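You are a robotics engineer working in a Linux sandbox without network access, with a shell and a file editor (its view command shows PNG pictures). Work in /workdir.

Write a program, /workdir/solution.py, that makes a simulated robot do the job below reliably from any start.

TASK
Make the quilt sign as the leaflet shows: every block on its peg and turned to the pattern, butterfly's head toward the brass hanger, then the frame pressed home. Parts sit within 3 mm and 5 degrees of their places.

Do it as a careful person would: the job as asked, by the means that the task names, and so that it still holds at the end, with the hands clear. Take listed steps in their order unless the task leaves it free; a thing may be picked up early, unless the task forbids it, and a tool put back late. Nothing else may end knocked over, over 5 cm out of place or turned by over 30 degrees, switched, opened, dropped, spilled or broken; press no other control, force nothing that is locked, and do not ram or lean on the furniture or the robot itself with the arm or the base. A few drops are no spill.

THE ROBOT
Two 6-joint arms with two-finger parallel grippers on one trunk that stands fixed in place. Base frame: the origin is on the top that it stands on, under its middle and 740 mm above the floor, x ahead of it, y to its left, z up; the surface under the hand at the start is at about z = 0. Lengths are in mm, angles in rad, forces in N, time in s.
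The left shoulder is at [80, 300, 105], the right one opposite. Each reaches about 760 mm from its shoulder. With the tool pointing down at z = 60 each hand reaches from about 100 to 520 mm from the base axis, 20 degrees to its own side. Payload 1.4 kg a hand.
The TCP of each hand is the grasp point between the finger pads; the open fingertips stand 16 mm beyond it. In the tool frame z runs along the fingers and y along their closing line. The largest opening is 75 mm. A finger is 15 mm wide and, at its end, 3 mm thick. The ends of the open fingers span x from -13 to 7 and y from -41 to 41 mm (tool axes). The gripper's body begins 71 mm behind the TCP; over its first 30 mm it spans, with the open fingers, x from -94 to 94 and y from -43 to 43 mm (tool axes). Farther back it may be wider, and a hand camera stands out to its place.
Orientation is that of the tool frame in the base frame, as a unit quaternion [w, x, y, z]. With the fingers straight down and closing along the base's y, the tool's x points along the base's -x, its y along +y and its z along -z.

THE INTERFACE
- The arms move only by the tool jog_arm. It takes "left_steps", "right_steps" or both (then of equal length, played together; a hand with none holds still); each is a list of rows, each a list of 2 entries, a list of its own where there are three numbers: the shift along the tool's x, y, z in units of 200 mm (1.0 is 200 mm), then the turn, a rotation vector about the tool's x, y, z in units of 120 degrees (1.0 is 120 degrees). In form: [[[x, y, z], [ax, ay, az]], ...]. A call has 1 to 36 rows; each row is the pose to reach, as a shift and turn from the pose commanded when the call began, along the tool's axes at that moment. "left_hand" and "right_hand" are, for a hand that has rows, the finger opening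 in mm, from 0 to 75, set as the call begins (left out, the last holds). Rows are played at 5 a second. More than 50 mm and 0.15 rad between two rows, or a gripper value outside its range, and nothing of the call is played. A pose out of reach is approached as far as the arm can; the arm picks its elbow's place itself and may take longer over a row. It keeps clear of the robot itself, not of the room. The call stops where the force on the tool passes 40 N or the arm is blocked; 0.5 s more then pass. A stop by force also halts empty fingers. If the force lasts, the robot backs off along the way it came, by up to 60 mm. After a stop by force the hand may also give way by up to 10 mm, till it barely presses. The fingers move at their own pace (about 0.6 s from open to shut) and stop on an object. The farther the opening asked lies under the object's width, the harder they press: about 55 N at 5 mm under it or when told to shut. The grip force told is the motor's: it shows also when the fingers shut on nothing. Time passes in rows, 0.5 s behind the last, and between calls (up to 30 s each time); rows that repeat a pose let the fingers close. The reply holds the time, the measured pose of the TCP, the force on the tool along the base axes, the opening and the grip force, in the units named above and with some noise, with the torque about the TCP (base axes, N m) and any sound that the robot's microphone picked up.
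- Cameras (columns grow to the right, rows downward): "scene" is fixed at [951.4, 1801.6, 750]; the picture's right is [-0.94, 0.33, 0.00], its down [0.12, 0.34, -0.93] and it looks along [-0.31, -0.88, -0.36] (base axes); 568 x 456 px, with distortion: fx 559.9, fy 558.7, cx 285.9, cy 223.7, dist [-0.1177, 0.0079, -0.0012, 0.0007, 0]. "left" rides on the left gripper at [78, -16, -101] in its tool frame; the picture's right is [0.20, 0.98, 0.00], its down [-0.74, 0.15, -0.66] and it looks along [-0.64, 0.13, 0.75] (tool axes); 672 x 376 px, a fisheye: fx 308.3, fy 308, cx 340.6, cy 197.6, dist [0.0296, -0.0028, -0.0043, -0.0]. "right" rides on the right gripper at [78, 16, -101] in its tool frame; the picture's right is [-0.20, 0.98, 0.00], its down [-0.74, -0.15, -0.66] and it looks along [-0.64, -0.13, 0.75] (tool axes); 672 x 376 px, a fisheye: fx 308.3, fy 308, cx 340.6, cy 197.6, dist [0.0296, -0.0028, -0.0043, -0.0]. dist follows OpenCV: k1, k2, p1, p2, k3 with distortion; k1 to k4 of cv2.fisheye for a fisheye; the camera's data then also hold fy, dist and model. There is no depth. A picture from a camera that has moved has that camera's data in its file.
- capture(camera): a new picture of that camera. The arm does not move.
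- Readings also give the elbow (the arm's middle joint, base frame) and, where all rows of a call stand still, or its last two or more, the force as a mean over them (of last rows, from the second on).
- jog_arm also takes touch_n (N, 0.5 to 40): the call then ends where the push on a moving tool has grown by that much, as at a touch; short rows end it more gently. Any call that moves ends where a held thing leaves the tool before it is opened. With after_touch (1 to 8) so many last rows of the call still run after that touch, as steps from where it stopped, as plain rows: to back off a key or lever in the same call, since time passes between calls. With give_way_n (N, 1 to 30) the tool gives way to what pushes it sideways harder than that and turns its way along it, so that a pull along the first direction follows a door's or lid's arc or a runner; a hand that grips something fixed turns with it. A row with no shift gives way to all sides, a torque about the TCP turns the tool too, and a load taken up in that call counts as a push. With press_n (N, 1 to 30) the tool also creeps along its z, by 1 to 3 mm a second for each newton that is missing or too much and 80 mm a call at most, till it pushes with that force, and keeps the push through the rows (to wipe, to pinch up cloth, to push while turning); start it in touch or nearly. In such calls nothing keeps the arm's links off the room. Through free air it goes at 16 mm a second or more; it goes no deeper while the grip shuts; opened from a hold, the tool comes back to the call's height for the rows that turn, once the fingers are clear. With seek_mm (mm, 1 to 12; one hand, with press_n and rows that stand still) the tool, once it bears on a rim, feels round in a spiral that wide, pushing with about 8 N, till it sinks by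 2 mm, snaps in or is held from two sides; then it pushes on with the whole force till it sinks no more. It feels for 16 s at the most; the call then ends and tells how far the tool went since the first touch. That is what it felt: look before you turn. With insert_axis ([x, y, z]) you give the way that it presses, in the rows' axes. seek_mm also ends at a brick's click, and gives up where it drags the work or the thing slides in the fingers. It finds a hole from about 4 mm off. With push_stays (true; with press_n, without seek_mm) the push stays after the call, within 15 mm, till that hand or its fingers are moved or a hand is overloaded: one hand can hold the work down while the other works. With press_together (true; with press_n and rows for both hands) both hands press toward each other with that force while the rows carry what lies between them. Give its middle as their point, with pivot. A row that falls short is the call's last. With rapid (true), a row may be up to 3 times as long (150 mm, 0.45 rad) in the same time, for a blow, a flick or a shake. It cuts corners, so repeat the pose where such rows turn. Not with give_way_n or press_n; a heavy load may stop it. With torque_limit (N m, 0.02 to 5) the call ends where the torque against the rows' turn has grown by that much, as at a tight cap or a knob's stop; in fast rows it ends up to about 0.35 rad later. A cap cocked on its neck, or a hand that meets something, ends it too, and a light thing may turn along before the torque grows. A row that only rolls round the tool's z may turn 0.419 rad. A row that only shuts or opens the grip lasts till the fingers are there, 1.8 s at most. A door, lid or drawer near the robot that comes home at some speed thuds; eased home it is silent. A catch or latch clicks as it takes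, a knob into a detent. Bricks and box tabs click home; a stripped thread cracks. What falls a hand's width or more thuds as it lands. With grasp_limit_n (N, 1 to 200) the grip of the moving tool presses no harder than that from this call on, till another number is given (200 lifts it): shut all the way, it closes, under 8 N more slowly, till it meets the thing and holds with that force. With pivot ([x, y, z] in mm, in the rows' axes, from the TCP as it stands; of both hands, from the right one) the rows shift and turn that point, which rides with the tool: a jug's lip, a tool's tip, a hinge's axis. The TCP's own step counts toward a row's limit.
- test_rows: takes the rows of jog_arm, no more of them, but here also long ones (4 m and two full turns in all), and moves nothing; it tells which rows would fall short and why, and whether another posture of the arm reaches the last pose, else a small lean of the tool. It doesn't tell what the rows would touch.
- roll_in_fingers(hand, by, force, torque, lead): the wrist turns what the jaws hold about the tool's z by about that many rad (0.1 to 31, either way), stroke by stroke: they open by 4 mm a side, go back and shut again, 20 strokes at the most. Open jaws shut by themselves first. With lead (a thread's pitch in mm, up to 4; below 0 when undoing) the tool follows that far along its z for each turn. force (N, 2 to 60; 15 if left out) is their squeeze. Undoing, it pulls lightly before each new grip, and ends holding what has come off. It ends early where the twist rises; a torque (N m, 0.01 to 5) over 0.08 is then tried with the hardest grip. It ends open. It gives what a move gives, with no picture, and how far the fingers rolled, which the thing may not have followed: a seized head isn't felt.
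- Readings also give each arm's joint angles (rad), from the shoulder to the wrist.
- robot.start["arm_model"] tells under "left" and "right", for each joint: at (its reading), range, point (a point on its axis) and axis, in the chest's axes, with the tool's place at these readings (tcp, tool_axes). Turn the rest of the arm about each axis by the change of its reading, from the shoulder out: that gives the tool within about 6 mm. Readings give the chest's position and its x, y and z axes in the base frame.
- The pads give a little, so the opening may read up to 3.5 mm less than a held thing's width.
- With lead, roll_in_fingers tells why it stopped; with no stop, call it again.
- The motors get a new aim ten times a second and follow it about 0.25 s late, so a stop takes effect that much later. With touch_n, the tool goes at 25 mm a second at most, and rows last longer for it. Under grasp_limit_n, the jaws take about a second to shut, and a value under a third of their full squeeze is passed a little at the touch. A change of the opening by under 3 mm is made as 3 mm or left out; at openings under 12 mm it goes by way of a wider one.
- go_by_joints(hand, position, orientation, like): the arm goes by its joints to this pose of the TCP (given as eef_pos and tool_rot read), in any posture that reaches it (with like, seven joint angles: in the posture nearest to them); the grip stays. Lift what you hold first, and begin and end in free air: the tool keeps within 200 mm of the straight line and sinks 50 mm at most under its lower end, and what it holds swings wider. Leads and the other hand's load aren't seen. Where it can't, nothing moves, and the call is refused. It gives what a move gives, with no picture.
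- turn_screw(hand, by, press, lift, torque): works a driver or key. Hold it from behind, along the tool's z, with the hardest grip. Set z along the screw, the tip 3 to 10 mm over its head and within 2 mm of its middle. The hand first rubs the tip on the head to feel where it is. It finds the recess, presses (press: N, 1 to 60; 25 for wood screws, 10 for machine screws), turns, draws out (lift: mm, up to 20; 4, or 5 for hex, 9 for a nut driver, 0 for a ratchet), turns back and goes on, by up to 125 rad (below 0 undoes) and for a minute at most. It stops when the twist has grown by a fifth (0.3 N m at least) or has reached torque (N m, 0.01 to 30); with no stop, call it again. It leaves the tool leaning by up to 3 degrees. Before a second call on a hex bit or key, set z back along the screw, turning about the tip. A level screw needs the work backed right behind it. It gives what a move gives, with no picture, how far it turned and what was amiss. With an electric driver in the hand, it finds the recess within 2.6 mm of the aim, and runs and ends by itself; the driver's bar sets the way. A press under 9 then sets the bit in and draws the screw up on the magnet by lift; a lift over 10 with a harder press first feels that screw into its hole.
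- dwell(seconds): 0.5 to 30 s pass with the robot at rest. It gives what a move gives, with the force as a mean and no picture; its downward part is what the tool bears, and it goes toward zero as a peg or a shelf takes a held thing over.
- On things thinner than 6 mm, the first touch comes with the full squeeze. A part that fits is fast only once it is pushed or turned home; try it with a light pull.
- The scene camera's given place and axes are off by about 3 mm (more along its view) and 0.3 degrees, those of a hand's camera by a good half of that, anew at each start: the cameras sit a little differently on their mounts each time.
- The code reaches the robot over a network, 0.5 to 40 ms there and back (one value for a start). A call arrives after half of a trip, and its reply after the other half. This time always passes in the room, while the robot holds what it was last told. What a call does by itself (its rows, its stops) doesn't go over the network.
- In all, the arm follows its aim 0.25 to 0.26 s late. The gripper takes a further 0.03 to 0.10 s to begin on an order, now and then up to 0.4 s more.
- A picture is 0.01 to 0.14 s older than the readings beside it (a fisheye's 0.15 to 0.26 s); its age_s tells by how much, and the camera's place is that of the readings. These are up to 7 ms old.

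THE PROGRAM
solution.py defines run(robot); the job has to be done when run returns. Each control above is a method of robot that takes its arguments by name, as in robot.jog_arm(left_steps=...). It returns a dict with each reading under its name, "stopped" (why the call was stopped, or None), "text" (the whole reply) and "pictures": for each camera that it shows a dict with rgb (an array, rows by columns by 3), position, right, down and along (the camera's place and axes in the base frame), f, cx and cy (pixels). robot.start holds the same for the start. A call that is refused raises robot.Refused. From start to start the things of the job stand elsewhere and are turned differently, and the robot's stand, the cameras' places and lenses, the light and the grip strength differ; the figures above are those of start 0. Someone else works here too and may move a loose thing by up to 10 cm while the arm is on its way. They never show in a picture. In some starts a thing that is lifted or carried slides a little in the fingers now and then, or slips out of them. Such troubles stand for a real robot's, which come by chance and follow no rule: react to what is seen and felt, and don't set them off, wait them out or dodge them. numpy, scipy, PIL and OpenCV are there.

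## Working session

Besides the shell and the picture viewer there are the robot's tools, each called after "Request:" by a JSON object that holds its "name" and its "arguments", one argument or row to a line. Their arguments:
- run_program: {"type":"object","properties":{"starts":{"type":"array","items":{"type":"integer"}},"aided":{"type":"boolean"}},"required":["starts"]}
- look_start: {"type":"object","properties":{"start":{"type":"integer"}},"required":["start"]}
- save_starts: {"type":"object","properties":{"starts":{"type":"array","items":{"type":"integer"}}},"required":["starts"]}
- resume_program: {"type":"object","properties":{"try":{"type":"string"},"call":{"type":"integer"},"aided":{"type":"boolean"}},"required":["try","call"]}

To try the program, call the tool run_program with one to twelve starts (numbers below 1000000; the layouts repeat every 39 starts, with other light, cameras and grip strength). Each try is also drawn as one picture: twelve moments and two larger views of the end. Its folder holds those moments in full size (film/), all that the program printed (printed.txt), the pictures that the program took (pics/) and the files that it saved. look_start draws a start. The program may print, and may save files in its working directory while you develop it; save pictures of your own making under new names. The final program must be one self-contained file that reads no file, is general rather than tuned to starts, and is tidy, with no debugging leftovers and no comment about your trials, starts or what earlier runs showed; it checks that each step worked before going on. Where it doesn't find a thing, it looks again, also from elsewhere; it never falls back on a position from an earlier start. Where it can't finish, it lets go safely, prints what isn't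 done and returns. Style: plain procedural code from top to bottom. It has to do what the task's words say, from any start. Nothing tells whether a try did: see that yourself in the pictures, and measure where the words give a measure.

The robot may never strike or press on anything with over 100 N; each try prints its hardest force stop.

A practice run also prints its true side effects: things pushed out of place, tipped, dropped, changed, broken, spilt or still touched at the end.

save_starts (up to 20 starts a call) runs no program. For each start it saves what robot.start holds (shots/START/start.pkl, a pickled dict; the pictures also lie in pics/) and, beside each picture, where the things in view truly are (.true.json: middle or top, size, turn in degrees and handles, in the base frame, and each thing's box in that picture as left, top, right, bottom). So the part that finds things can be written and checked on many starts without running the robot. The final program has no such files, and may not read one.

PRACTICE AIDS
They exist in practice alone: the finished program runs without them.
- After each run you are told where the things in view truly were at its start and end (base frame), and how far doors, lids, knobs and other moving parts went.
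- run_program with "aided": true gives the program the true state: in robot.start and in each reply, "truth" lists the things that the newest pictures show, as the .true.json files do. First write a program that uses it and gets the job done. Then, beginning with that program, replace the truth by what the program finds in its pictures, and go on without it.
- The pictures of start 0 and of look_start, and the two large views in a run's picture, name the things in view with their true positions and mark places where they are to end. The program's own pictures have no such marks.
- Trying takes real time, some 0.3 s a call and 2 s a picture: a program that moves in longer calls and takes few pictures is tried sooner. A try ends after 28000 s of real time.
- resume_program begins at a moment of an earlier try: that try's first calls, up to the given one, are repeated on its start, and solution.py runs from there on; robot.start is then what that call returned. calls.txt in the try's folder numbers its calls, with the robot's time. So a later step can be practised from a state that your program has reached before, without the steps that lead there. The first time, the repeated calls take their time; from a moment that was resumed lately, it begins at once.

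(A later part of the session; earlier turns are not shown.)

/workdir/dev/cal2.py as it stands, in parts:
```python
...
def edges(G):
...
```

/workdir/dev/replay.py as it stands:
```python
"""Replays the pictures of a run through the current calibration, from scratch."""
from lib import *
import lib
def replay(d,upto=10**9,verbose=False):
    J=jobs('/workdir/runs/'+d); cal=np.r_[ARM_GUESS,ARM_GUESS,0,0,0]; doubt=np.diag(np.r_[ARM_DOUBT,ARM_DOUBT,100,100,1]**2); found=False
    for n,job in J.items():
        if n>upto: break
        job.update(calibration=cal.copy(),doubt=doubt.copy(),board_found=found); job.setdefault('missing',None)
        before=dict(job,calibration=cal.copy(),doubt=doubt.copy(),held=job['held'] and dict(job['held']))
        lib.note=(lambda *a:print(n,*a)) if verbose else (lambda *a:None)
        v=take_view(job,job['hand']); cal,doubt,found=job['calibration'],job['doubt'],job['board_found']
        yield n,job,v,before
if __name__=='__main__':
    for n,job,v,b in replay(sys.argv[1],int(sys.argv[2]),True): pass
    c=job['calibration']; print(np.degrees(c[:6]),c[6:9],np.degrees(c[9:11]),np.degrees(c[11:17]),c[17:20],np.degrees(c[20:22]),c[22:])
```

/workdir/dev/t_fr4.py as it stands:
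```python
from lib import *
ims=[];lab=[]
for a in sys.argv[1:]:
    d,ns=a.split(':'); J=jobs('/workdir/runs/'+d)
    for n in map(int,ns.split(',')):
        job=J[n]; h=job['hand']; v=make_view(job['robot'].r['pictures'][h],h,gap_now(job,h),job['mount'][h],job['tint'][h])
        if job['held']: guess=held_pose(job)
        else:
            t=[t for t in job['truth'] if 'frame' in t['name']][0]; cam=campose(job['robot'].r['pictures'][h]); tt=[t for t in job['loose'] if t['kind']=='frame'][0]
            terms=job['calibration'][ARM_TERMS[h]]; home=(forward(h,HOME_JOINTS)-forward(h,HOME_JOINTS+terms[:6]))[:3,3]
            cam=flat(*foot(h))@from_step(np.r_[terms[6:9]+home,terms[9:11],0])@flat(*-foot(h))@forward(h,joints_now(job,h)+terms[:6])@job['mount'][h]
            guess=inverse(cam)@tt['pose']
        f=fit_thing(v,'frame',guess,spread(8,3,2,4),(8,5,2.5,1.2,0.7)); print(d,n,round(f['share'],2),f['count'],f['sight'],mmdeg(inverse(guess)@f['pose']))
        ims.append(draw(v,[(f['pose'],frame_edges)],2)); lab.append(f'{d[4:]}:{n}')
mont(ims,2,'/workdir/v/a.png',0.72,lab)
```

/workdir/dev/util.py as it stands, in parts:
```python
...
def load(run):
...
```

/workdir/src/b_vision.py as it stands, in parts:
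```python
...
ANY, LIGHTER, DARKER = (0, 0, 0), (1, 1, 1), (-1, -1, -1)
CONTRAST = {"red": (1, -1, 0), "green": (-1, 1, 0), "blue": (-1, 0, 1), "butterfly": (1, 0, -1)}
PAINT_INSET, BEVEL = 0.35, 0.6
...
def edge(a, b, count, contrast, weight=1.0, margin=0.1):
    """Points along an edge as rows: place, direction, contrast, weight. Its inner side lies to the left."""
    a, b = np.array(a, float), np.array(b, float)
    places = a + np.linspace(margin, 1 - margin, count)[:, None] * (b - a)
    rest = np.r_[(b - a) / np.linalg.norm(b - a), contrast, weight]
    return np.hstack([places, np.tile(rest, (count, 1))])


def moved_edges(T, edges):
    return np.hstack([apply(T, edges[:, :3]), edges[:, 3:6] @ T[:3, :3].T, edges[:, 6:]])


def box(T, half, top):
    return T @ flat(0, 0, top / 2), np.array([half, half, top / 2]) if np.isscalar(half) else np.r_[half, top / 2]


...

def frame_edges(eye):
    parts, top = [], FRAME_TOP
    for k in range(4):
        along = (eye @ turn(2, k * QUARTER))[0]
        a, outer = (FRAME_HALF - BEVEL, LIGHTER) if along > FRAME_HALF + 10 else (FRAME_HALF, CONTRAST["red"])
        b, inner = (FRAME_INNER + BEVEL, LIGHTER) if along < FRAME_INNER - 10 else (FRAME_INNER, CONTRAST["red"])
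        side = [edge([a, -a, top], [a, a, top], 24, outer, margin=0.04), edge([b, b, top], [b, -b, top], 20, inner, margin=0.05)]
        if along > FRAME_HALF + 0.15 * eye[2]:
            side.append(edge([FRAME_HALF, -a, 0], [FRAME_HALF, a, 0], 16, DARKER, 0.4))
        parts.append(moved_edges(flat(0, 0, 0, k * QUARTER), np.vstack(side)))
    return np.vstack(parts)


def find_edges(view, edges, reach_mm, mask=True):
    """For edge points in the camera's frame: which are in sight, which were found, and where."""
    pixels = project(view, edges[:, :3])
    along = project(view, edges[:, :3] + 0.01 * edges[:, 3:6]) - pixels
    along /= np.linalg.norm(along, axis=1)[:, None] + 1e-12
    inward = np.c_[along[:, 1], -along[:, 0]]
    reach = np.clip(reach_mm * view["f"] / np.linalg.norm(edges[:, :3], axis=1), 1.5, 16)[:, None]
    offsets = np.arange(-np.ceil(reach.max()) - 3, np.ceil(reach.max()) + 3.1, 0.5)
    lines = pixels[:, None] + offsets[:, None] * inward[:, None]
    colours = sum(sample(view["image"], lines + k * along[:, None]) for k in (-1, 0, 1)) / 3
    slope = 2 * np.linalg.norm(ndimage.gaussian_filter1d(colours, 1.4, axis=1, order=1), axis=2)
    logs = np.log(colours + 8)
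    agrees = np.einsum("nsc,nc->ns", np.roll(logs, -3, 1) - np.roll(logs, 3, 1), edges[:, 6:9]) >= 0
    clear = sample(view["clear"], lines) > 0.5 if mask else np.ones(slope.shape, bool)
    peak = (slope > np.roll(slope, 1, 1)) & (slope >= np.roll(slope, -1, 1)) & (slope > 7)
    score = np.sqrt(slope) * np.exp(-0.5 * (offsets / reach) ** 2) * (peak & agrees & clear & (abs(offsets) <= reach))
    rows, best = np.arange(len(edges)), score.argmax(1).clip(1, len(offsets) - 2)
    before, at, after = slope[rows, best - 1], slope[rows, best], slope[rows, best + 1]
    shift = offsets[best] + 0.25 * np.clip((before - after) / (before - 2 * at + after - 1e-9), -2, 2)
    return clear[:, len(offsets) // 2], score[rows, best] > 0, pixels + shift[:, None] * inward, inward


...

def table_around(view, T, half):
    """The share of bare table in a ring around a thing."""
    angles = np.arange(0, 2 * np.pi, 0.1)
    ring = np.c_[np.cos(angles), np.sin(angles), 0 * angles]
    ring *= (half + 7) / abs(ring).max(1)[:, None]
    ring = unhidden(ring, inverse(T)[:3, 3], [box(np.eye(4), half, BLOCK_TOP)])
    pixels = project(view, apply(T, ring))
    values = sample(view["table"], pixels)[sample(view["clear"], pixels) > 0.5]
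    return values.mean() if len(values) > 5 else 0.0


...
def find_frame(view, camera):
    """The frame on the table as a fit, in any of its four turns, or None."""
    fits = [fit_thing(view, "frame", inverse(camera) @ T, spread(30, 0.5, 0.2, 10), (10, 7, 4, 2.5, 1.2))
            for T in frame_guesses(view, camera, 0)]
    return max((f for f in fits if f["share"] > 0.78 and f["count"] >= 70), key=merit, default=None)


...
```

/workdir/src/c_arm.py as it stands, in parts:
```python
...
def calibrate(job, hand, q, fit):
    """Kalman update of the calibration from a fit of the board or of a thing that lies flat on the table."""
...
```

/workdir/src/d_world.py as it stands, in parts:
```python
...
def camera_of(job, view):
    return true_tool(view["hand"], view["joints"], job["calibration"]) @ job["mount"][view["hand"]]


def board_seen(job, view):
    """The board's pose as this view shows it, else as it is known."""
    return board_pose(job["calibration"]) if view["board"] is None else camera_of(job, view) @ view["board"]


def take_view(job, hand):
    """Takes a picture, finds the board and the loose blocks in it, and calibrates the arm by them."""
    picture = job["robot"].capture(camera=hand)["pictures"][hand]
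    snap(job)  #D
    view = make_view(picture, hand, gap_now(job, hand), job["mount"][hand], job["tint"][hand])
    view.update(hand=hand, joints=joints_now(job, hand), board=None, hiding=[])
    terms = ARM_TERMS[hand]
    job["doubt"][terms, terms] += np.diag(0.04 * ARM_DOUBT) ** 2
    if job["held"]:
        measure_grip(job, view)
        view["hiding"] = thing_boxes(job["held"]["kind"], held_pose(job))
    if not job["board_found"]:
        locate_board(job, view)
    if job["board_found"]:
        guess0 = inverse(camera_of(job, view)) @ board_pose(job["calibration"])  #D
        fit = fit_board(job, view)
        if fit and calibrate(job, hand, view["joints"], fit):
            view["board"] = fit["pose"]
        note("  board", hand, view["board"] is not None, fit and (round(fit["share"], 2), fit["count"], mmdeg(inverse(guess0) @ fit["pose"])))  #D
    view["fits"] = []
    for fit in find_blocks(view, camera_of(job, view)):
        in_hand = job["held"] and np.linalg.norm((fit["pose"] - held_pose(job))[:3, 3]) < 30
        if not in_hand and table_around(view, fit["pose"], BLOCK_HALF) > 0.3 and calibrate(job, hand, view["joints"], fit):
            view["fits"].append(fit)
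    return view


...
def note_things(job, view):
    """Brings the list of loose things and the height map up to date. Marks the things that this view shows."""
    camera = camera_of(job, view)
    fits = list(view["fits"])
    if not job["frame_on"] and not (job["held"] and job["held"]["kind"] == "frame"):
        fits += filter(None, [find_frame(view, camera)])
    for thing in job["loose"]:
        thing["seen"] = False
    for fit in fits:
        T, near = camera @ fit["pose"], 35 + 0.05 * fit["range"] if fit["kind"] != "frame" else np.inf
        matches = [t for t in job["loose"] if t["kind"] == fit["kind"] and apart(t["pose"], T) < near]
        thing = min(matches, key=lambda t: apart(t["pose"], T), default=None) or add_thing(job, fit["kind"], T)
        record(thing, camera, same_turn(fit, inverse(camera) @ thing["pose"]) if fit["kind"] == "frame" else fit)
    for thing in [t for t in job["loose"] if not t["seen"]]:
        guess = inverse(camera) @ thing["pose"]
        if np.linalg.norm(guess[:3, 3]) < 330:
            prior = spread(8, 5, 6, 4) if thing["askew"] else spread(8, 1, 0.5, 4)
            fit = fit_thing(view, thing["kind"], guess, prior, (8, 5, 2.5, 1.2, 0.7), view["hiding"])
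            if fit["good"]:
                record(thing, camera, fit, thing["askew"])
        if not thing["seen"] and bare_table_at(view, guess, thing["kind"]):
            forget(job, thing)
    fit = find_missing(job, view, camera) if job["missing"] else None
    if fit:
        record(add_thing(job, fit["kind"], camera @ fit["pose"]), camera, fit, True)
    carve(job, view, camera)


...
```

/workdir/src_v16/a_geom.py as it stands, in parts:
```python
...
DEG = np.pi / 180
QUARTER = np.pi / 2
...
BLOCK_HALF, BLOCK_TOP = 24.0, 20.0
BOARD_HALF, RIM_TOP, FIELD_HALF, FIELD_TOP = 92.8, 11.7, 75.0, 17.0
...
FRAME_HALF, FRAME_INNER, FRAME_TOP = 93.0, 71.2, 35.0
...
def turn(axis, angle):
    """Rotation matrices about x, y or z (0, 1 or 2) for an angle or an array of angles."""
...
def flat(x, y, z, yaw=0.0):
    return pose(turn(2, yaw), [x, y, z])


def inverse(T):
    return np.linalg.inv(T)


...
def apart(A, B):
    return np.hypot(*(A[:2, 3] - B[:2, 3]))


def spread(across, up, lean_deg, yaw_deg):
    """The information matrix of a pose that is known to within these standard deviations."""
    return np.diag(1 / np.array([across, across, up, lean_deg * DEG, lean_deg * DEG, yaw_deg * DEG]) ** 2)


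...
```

View /workdir/v/a.png

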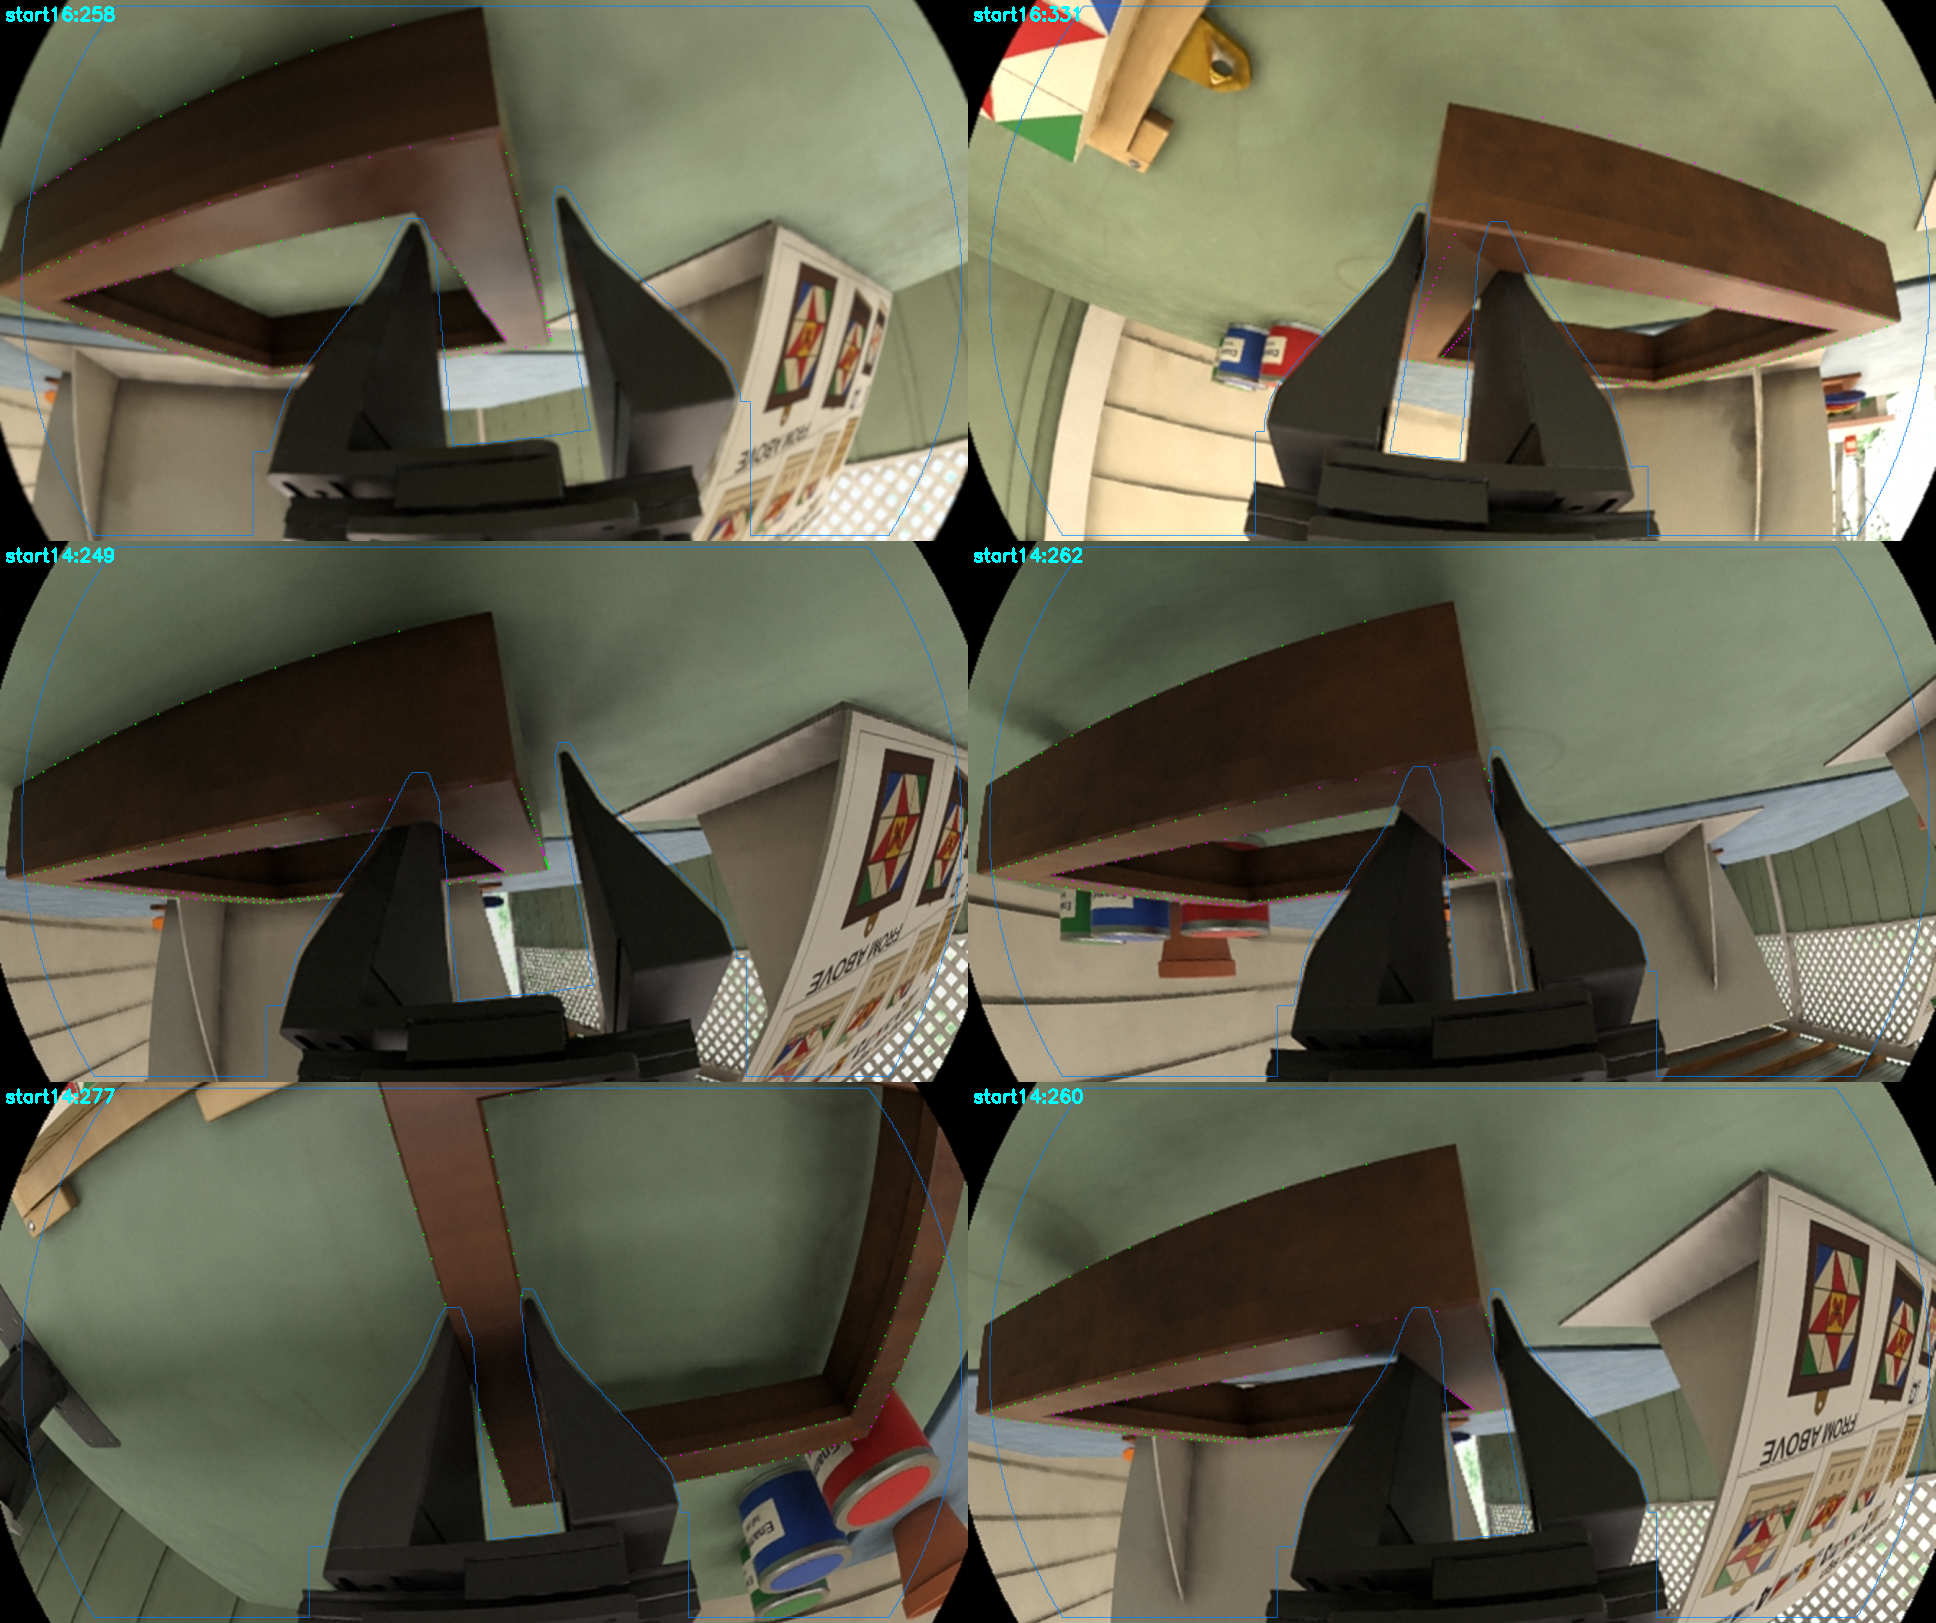

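```bash
cd /workdir && python3 - <<'E'
p='src/b_vision.py'; s=open(p).read()
a=s.index('def frame_edges'); b=s.index('def find_edges')
s=s[:a]+'''def frame_edges(eye):
    parts, h, top = [], FRAME_HALF, FRAME_TOP
    along = [(eye @ turn(2, k * QUARTER))[0] for k in range(4)]
    for k in range(4):
        a, outer = (h - BEVEL, LIGHTER) if along[k] > h + 10 else (h, CONTRAST["red"])
        b, inner = (FRAME_INNER + BEVEL, LIGHTER) if along[k] < FRAME_INNER - 10 else (FRAME_INNER, CONTRAST["red"])
        outside, inside = edge([a, -a, top], [a, a, top], 24, outer, margin=0.04), edge([b, b, top], [b, -b, top], 20, inner, margin=0.05)
        own_eye = eye @ turn(2, k * QUARTER)
        beyond = lambda edges: abs(edges[:, :2] + (edges[:, :2] - own_eye[:2]) * top / max(eye[2] - top, 1)).max(1)
        inside[beyond(inside) > FRAME_INNER + 12, 6:9] = LIGHTER
        outside[beyond(outside) > h + 70, 6:9] = ANY
        side = [outside, inside]
        if along[k] > h + 0.15 * eye[2]:
            side.append(edge([h, -a, 0], [h, a, 0], 16, DARKER, 0.6))
            if along[(k + 1) % 4] < h:
                side.append(edge([h, h, 0], [h, h, top], 6, DARKER))
            if along[k - 1] < h:
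                side.append(edge([h, -h, top], [h, -h, 0], 6, DARKER))
        parts.append(moved_edges(flat(0, 0, 0, k * QUARTER), np.vstack(side)))
    return np.vstack(parts)


'''+s[b:]
open(p,'w').write(s)
E
cd dev; python3 t_fr4.py 016_start16:258,331 016_start14:249,262,277,260
```

```text
016_start16 258 0.76 123 160 [-0.46  0.35  1.44  0.24 -0.48 -0.16]
016_start16 331 0.82 116 145 [ 0.63 -1.08  0.67 -0.65 -0.41 -0.17]
016_start14 249 0.83 139 166 [ 0.19 -0.77  1.9   0.04 -0.19 -0.37]
016_start14 262 0.75 109 144 [ 0.84 -0.25  1.09 -0.48 -1.    0.1 ]
016_start14 277 0.9 78 87 [-0.1  -1.13 -5.78 -0.17  0.32 -0.03]
016_start14 260 0.86 126 145 [ 1.71 -0.04  0.93 -0.07 -0.45 -0.3 ]
```

View /workdir/v/a.png

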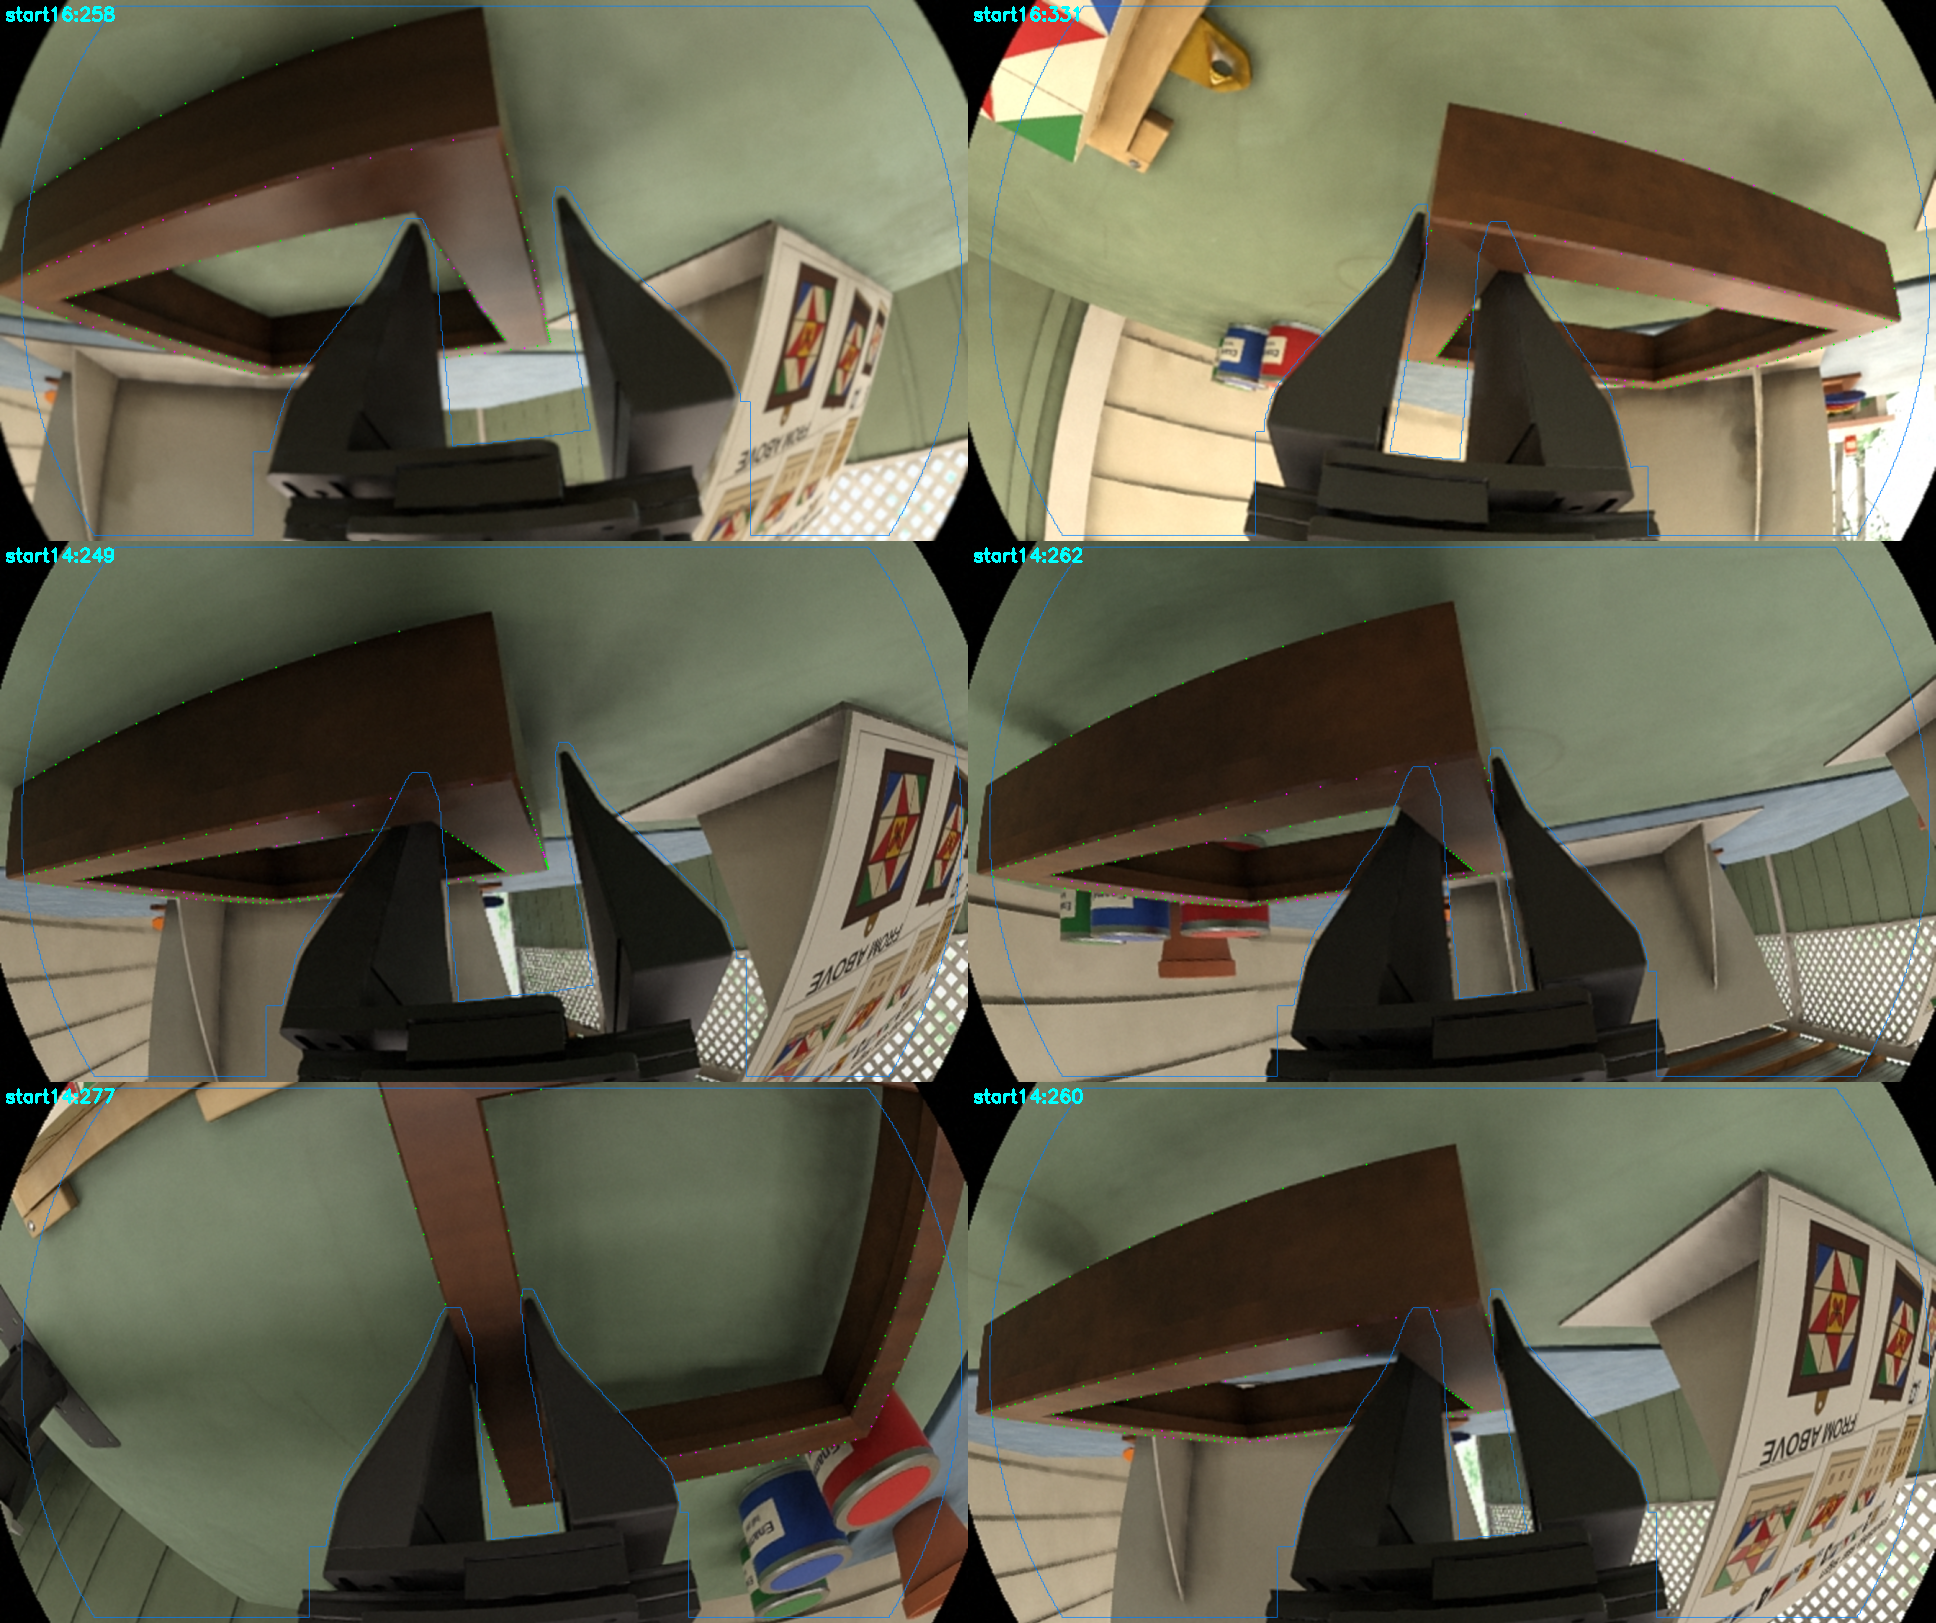

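```bash
cd /workdir && python3 - <<'E'
p='src/b_vision.py'; s=open(p).read()
s=s.replace('''    along = [(eye @ turn(2, k * QUARTER))[0] for k in range(4)]
    for k in range(4):
        a, outer = (h - BEVEL, LIGHTER) if along[k] > h + 10 else (h, CONTRAST["red"])
        b, inner = (FRAME_INNER + BEVEL, LIGHTER) if along[k] < FRAME_INNER - 10 else (FRAME_INNER, CONTRAST["red"])
        outside, inside = edge([a, -a, top], [a, a, top], 24, outer, margin=0.04), edge([b, b, top], [b, -b, top], 20, inner, margin=0.05)
        own_eye = eye @ turn(2, k * QUARTER)
        beyond = lambda edges: abs(edges[:, :2] + (edges[:, :2] - own_eye[:2]) * top / max(eye[2] - top, 1)).max(1)
        inside[beyond(inside) > FRAME_INNER + 12, 6:9] = LIGHTER
        outside[beyond(outside) > h + 70, 6:9] = ANY
        side = [outside, inside]
        if along[k] > h + 0.15 * eye[2]:
            side.append(edge([h, -a, 0], [h, a, 0], 16, DARKER, 0.6))
            if along[(k + 1) % 4] < h:
                side.append(edge([h, h, 0], [h, h, top], 6, DARKER))
            if along[k - 1] < h:
                side.append(edge([h, -h, top], [h, -h, 0], 6, DARKER))
''','''    eyes = eye @ turn(2, np.arange(4) * QUARTER)
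    wall_shows = eyes[:, 0] > h + 0.15 * eye[2]
    for k in range(4):
        a, outer = (h - BEVEL, LIGHTER) if eyes[k, 0] > h + 10 else (h, CONTRAST["red"])
        b, inner = (FRAME_INNER + BEVEL, LIGHTER) if eyes[k, 0] < FRAME_INNER - 10 else (FRAME_INNER, CONTRAST["red"])
        side = [edge([a, -a, top], [a, a, top], 24, outer, margin=0.04), edge([b, b, top], [b, -b, top], 20, inner, margin=0.05)]
        for edges, table_ends, contrast in zip(side, (h + 70, FRAME_INNER + 12), (ANY, LIGHTER)):
            behind = edges[:, :2] + (edges[:, :2] - eyes[k, :2]) * top / max(eye[2] - top, 1)
            edges[abs(behind).max(1) > table_ends, 6:9] = contrast
        if wall_shows[k]:
            side.append(edge([h, -a, 0], [h, a, 0], 16, DARKER, 0.6))
            if not wall_shows[(k + 1) % 4]:
                side.append(edge([h, h, 0], [h, h, top], 6, DARKER))
            if not wall_shows[k - 1]:
                side.append(edge([h, -h, top], [h, -h, 0], 6, DARKER))
''')
open(p,'w').write(s)
p='src/d_world.py'; s=open(p).read()
s=s.replace('''        if not in_hand and table_around(view, fit["pose"], BLOCK_HALF) > 0.3 and calibrate(job, hand, view["joints"], fit):
''','''        from_board = inverse(board_seen(job, view)) @ camera_of(job, view) @ fit["pose"]
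        on_board = job["board_found"] and abs(from_board[:2, 3]).max() < BOARD_HALF + 12
        if not (in_hand or on_board) and table_around(view, fit["pose"]) > 0.3 and calibrate(job, hand, view["joints"], fit):
''')
s=s.replace('spread(8, 5, 6, 4) if thing["askew"] else spread(8, 1, 0.5, 4)','spread(8, 5, 6, 4) if thing["askew"] else spread(8, 2.5, 1, 4)')
open(p,'w').write(s)
p='src/b_vision.py'; s=open(p).read()
s=s.replace('''def table_around(view, T, half):
    """The share of bare table in a ring around a thing."""''','''def table_around(view, T):
    """The share of bare table in a ring around a block."""''')
s=s.replace("ring *= (half + 7) /","ring *= (BLOCK_HALF + 7) /").replace("[box(np.eye(4), half, BLOCK_TOP)]","[box(np.eye(4), BLOCK_HALF, BLOCK_TOP)]")
open(p,'w').write(s)
E
cd dev; python3 t_fr4.py 016_start16:258,331 016_start14:249,262,277,260; cat > t_fr5.py <<'E'
from replay import *
# frame detection in survey views against the truth
for d in sys.argv[1:]:
    out=[]
    for n,job,v,b in replay(d,19):
        out.append((n,job,v))
    W=[t for t in load('/workdir/runs/'+d)[0][3]['truth'] if 'frame' in t['name']]
    if not W: continue
    W=flat(*W[0]['centre'][:2],0,W[0]['yaw']*DEG); s=''
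    for n,j,v in out:
        cam=camera_of(job,v); f=find_frame(v,cam)
        if f: s+=f" {n}:{f['share']:.2f}/{f['count']}/{apart(cam@f['pose'],W):.0f}"
    print(d,s)
E
python3 t_fr5.py 016_start16 016_start14 016_start2 016_start8 016_start17 016_start18 013_start0 013_start1 013_start4 013_start7; cd ..; ./build.sh dev/logwrap.py dev/debug.py
```

```text
016_start16 258 0.78 131 167 [-0.5   0.38  1.46  0.3  -0.45 -0.16]
016_start16 331 0.88 130 147 [ 0.7  -1.56  0.51 -0.55 -0.52  0.49]
016_start14 249 0.86 148 172 [ 0.2  -0.78  1.9   0.04 -0.19 -0.35]
016_start14 262 0.75 114 150 [ 0.82 -0.21  1.11 -0.45 -1.    0.15]
016_start14 277 0.9 78 87 [-0.1  -1.13 -5.78 -0.17  0.32 -0.03]
016_start14 260 0.86 131 151 [ 1.74 -0.03  0.93 -0.06 -0.46 -0.25]
016_start16 
016_start14  6:0.97/93/9
016_start2  6:1.00/180/1 8:0.99/94/1 10:1.00/102/1 15:0.94/125/1 17:0.99/188/1 19:1.00/161/1
016_start8  13:0.89/132/2
016_start17  15:1.00/85/4
016_start18  13:0.93/110/3 15:0.98/144/1 17:1.00/151/0 19:0.99/202/1
013_start0  8:1.00/85/4 10:0.99/84/2 17:0.94/124/1 19:0.99/210/1
013_start1  8:0.97/123/1 15:0.95/83/2 17:0.94/105/4
013_start4  6:0.87/99/11 8:0.91/93/9 17:0.99/79/2
013_start7  6:0.94/136/3 8:0.95/96/1 10:0.94/90/2 15:0.93/100/5 17:0.96/132/2 19:0.99/175/2
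```

Request:
{"name": "run_program", "arguments": {
  "starts": [16,18,19,20,29,33],
  "aided": true
}}

```text
start 16: the program ran to its end; ended at 714 s after 354 calls; force stops 0; side effects: none; picture: runs/018_start16/film.png
truly, at the start (base frame, mm): blue quilt block middle [194.0, 245.0, 10.0], turned 176.0 degrees; red quilt block middle [290.0, 72.0, 10.0], turned 46.0 degrees; green quilt block middle [300.0, 223.0, 10.0], turned 83.0 degrees; red quilt block middle [553.0, -405.0, 10.0], turned -68.0 degrees; butterfly block middle [382.0, 148.0, 10.0], turned -49.0 degrees; red quilt block middle [367.0, -427.0, 10.0], turned -123.0 degrees; green quilt block middle [456.0, -308.0, 10.0], turned -7.0 degrees; red quilt block middle [143.0, 79.0, 10.0], turned 91.0 degrees; blue quilt block middle [111.0, -33.0, 10.0], turned 18.0 degrees; quilt sign frame middle [602.0, -31.0, 17.0], turned -49.0 degrees; quilt sign leaflet middle [589.0, 365.0, 133.0], turned -90.0 degrees; quilt sign board middle [321.0, -100.0, 14.0], turned -90.0 degrees; red enamel paint can middle [660.0, -430.0, 37.0], turned -91.0 degrees; blue enamel paint can middle [640.0, -525.0, 37.0], turned -103.0 degrees; green enamel paint can middle [665.0, -620.0, 37.0], turned -74.0 degrees
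truly, at the end (base frame, mm): blue quilt block middle [353.0, -51.0, 27.0], turned 0.0 degrees; red quilt block middle [353.0, -100.0, 27.0], turned 90.0 degrees; green quilt block middle [256.0, -51.0, 27.0], turned 90.0 degrees; red quilt block middle [256.0, -100.0, 27.0], turned -90.0 degrees; butterfly block middle [305.0, -100.0, 27.0], turned -90.0 degrees; red quilt block middle [305.0, -148.0, 27.0], turned 0.0 degrees; green quilt block middle [354.0, -148.0, 27.0], turned -89.0 degrees; red quilt block middle [304.0, -51.0, 27.0], turned -180.0 degrees; blue quilt block middle [256.0, -149.0, 27.0], turned -180.0 degrees; quilt sign frame middle [305.0, -100.0, 30.0], turned -90.0 degrees; quilt sign leaflet middle [589.0, 365.0, 133.0], turned -90.0 degrees; quilt sign board middle [321.0, -100.0, 14.0], turned -90.0 degrees
The quilt sign is made.

start 18: the program ran to its end; ended at 653 s after 339 calls; force stops 0; side effects: none; picture: runs/018_start18/film.png
truly, at the start (base frame, mm): blue quilt block middle [612.0, 32.0, 10.0], turned -145.0 degrees; red quilt block middle [418.0, 320.0, 10.0], turned 61.0 degrees; green quilt block middle [454.0, 215.0, 10.0], turned 33.0 degrees; red quilt block middle [125.0, 10.0, 10.0], turned 31.0 degrees; butterfly block middle [379.0, 416.0, 10.0], turned -81.0 degrees; red quilt block middle [144.0, -84.0, 10.0], turned 26.0 degrees; green quilt block middle [240.0, -5.0, 10.0], turned -45.0 degrees; red quilt block middle [489.0, 73.0, 10.0], turned 167.0 degrees; blue quilt block middle [512.0, 266.0, 10.0], turned -66.0 degrees; quilt sign frame middle [424.0, -151.0, 17.0], turned -73.0 degrees; red enamel paint can middle [304.0, -346.0, 37.0], turned -136.0 degrees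; quilt sign board middle [298.0, 127.0, 14.0], turned -135.0 degrees; blue enamel paint can middle [223.0, -400.0, 37.0], turned -148.0 degrees; green enamel paint can middle [173.0, -484.0, 37.0], turned -119.0 degrees; daisy spinner leaflet middle [743.0, -319.0, 133.0], turned 45.0 degrees; quilt sign leaflet middle [781.0, 266.0, 133.0], turned -127.0 degrees
truly, at the end (base frame, mm): blue quilt block middle [217.0, 138.0, 27.0], turned 135.0 degrees; red quilt block middle [321.0, 172.0, 27.0], turned 135.0 degrees; green quilt block middle [287.0, 207.0, 27.0], turned 45.0 degrees; red quilt block middle [321.0, 104.0, 27.0], turned 45.0 degrees; butterfly block middle [286.0, 138.0, 27.0], turned -136.0 degrees; red quilt block middle [252.0, 103.0, 27.0], turned -45.0 degrees; green quilt block middle [286.0, 69.0, 27.0], turned -135.0 degrees; red quilt block middle [252.0, 173.0, 27.0], turned -135.0 degrees; blue quilt block middle [355.0, 138.0, 27.0], turned -45.0 degrees; quilt sign frame middle [286.0, 138.0, 30.0], turned 45.0 degrees; green enamel paint can middle [173.0, -484.0, 37.0], turned -119.0 degrees; blue enamel paint can middle [223.0, -400.0, 37.0], turned -148.0 degrees; red enamel paint can middle [304.0, -346.0, 37.0], turned -136.0 degrees; clay pot middle [297.0, -693.0, 55.0], turned 45.0 degrees; quilt sign board middle [298.0, 127.0, 14.0], turned -135.0 degrees
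The quilt sign is made.

start 19: the program ran to its end; ended at 682 s after 396 calls; force stops 0; side effects: none; picture: runs/018_start19/film.png
truly, at the start (base frame, mm): blue quilt block middle [446.0, 94.0, 10.0], turned -66.0 degrees; red quilt block middle [-1.0, 124.0, 10.0], turned 38.0 degrees; green quilt block middle [398.0, 349.0, 10.0], turned 168.0 degrees; red quilt block middle [454.0, -13.0, 10.0], turned -68.0 degrees; butterfly block middle [267.0, 354.0, 10.0], turned 156.0 degrees; red quilt block middle [370.0, -116.0, 10.0], turned -12.0 degrees; green quilt block middle [254.0, -99.0, 10.0], turned -24.0 degrees; red quilt block middle [178.0, 282.0, 10.0], turned 167.0 degrees; blue quilt block middle [289.0, 223.0, 10.0], turned 106.0 degrees; quilt sign frame middle [608.0, 52.0, 17.0], turned -92.0 degrees; quilt sign leaflet middle [582.0, 404.0, 133.0], turned -86.0 degrees; blue enamel paint can middle [590.0, -375.0, 37.0], turned -103.0 degrees; red enamel paint can middle [610.0, -280.0, 37.0], turned -91.0 degrees; green enamel paint can middle [615.0, -470.0, 37.0], turned -74.0 degrees; quilt sign board middle [271.0, 50.0, 14.0], turned -90.0 degrees
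truly, at the end (base frame, mm): blue quilt block middle [446.0, 94.0, 10.0], turned -66.0 degrees; red quilt block middle [256.0, 0.0, 27.0], turned 0.0 degrees; green quilt block middle [206.0, 99.0, 27.0], turned 90.0 degrees; red quilt block middle [255.0, 99.0, 27.0], turned -180.0 degrees; butterfly block middle [255.0, 50.0, 27.0], turned -90.0 degrees; red quilt block middle [305.0, 50.0, 27.0], turned 90.0 degrees; green quilt block middle [304.0, 1.0, 27.0], turned -90.0 degrees; red quilt block middle [178.0, 282.0, 10.0], turned 167.0 degrees; blue quilt block middle [304.0, 99.0, 27.0], turned 0.0 degrees; quilt sign frame middle [608.0, 52.0, 17.0], turned -92.0 degrees; quilt sign leaflet middle [582.0, 404.0, 133.0], turned -86.0 degrees; blue enamel paint can middle [590.0, -375.0, 37.0], turned -103.0 degrees; quilt sign board middle [271.0, 50.0, 14.0], turned -90.0 degrees; green enamel paint can middle [615.0, -470.0, 37.0], turned -74.0 degrees
Not done: the red block of row 3, column 2 and all steps after it.

start 20: the program ran to its end; ended at 626 s after 305 calls; force stops 0; side effects: none; picture: runs/018_start20/film.png
truly, at the start (base frame, mm): blue quilt block middle [91.0, -56.0, 10.0], turned 116.0 degrees; red quilt block middle [274.0, 375.0, 10.0], turned 148.0 degrees; green quilt block middle [378.0, 229.0, 10.0], turned -9.0 degrees; red quilt block middle [278.0, -140.0, 10.0], turned 13.0 degrees; butterfly block middle [240.0, 211.0, 10.0], turned -67.0 degrees; red quilt block middle [428.0, -89.0, 10.0], turned 13.0 degrees; green quilt block middle [455.0, -225.0, 10.0], turned 114.0 degrees; red quilt block middle [517.0, 109.0, 10.0], turned -24.0 degrees; blue quilt block middle [363.0,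 323.0, 10.0], turned 148.0 degrees; quilt sign frame middle [598.0, -51.0, 17.0], turned 173.0 degrees; quilt sign leaflet middle [574.0, 408.0, 133.0], turned -82.0 degrees; red enamel paint can middle [610.0, -330.0, 37.0], turned -91.0 degrees; blue enamel paint can middle [590.0, -425.0, 37.0], turned -103.0 degrees; green enamel paint can middle [615.0, -520.0, 37.0], turned -74.0 degrees; quilt sign board middle [271.0, 0.0, 14.0], turned -90.0 degrees
truly, at the end (base frame, mm): blue quilt block middle [305.0, 49.0, 27.0], turned -1.0 degrees; red quilt block middle [255.0, -48.0, 27.0], turned -1.0 degrees; green quilt block middle [207.0, 50.0, 27.0], turned 89.0 degrees; red quilt block middle [256.0, 50.0, 27.0], turned 180.0 degrees; butterfly block middle [255.0, 0.0, 27.0], turned -91.0 degrees; red quilt block middle [304.0, 0.0, 27.0], turned 90.0 degrees; green quilt block middle [304.0, -49.0, 27.0], turned -89.0 degrees; red quilt block middle [206.0, 1.0, 27.0], turned -91.0 degrees; blue quilt block middle [206.0, -48.0, 27.0], turned 180.0 degrees; quilt sign frame middle [255.0, 0.0, 30.0], turned 180.0 degrees; quilt sign leaflet middle [574.0, 408.0, 133.0], turned -82.0 degrees; blue enamel paint can middle [590.0, -425.0, 37.0], turned -103.0 degrees; green enamel paint can middle [615.0, -520.0, 37.0], turned -74.0 degrees; red enamel paint can middle [610.0, -330.0, 37.0], turned -91.0 degrees
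The quilt sign is made.

start 29: the program ran to its end; ended at 842 s after 416 calls; force stops 0; side effects: none; picture: runs/018_start29/film.png
truly, at the start (base frame, mm): blue quilt block middle [359.0, 340.0, 10.0], turned -82.0 degrees; red quilt block middle [146.0, 135.0, 10.0], turned -180.0 degrees; green quilt block middle [296.0, 466.0, 10.0], turned -171.0 degrees; red quilt block middle [159.0, -26.0, 10.0], turned 19.0 degrees; butterfly block middle [465.0, 378.0, 10.0], turned -14.0 degrees; red quilt block middle [328.0, -106.0, 10.0], turned 32.0 degrees; green quilt block middle [475.0, -162.0, 10.0], turned -169.0 degrees; red quilt block middle [191.0, 370.0, 10.0], turned -102.0 degrees; blue quilt block middle [459.0, 262.0, 10.0], turned 165.0 degrees; quilt sign frame middle [639.0, 90.0, 17.0], turned -80.0 degrees; quilt sign board middle [321.0, 100.0, 14.0], turned -90.0 degrees; blue enamel paint can middle [640.0, -325.0, 37.0], turned -103.0 degrees; quilt sign leaflet middle [644.0, 438.0, 133.0], turned -90.0 degrees; red enamel paint can middle [660.0, -230.0, 37.0], turned -91.0 degrees; green enamel paint can middle [665.0, -420.0, 37.0], turned -74.0 degrees
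truly, at the end (base frame, mm): blue quilt block middle [354.0, 149.0, 27.0], turned -1.0 degrees; red quilt block middle [353.0, 100.0, 27.0], turned 90.0 degrees; green quilt block middle [354.0, 51.0, 27.0], turned -89.0 degrees; red quilt block middle [305.0, 149.0, 27.0], turned 179.0 degrees; butterfly block middle [305.0, 100.0, 27.0], turned -90.0 degrees; red quilt block middle [305.0, 51.0, 27.0], turned 0.0 degrees; green quilt block middle [256.0, 149.0, 27.0], turned 89.0 degrees; red quilt block middle [256.0, 100.0, 27.0], turned -90.0 degrees; blue quilt block middle [255.0, 51.0, 27.0], turned 179.0 degrees; quilt sign frame middle [305.0, 100.0, 30.0], turned 180.0 degrees; quilt sign board middle [321.0, 100.0, 14.0], turned -90.0 degrees; quilt sign leaflet middle [644.0, 438.0, 133.0], turned -90.0 degrees
The quilt sign is made.

start 33: the program ran to its end; ended at 755 s after 384 calls; force stops 0; side effects: none; picture: runs/018_start33/film.png
truly, at the start (base frame, mm): blue quilt block middle [348.0, -35.0, 10.0], turned 81.0 degrees; red quilt block middle [451.0, 55.0, 10.0], turned 99.0 degrees; green quilt block middle [493.0, 563.0, 10.0], turned 89.0 degrees; red quilt block middle [176.0, -184.0, 10.0], turned 99.0 degrees; butterfly block middle [333.0, 479.0, 10.0], turned -37.0 degrees; red quilt block middle [274.0, -77.0, 10.0], turned 140.0 degrees; green quilt block middle [147.0, 130.0, 10.0], turned 168.0 degrees; red quilt block middle [543.0, 284.0, 10.0], turned -116.0 degrees; blue quilt block middle [541.0, 470.0, 10.0], turned -54.0 degrees; quilt sign frame middle [595.0, -43.0, 17.0], turned 132.0 degrees; red enamel paint can middle [375.0, -276.0, 37.0], turned -136.0 degrees; blue enamel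 paint can middle [293.0, -329.0, 37.0], turned -148.0 degrees; green enamel paint can middle [244.0, -414.0, 37.0], turned -119.0 degrees; clay pot middle [368.0, -622.0, 55.0], turned 45.0 degrees; daisy spinner leaflet middle [814.0, -248.0, 133.0], turned 45.0 degrees; quilt sign board middle [368.0, 197.0, 14.0], turned -135.0 degrees
truly, at the end (base frame, mm): blue quilt block middle [426.0, 209.0, 27.0], turned -45.0 degrees; red quilt block middle [323.0, 174.0, 27.0], turned -45.0 degrees; green quilt block middle [357.0, 278.0, 27.0], turned 45.0 degrees; red quilt block middle [323.0, 243.0, 27.0], turned -135.0 degrees; butterfly block middle [357.0, 209.0, 27.0], turned -136.0 degrees; red quilt block middle [392.0, 243.0, 27.0], turned 135.0 degrees; green quilt block middle [357.0, 139.0, 27.0], turned -135.0 degrees; red quilt block middle [392.0, 174.0, 27.0], turned 45.0 degrees; blue quilt block middle [288.0, 209.0, 27.0], turned 135.0 degrees; quilt sign frame middle [357.0, 209.0, 30.0], turned -135.0 degrees; green enamel paint can middle [244.0, -414.0, 37.0], turned -119.0 degrees; blue enamel paint can middle [293.0, -329.0, 37.0], turned -148.0 degrees; clay pot middle [368.0, -622.0, 55.0], turned 45.0 degrees; red enamel paint can middle [375.0, -276.0, 37.0], turned -136.0 degrees; quilt sign board middle [369.0, 197.0, 14.0], turned -135.0 degrees
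The quilt sign is made.
```

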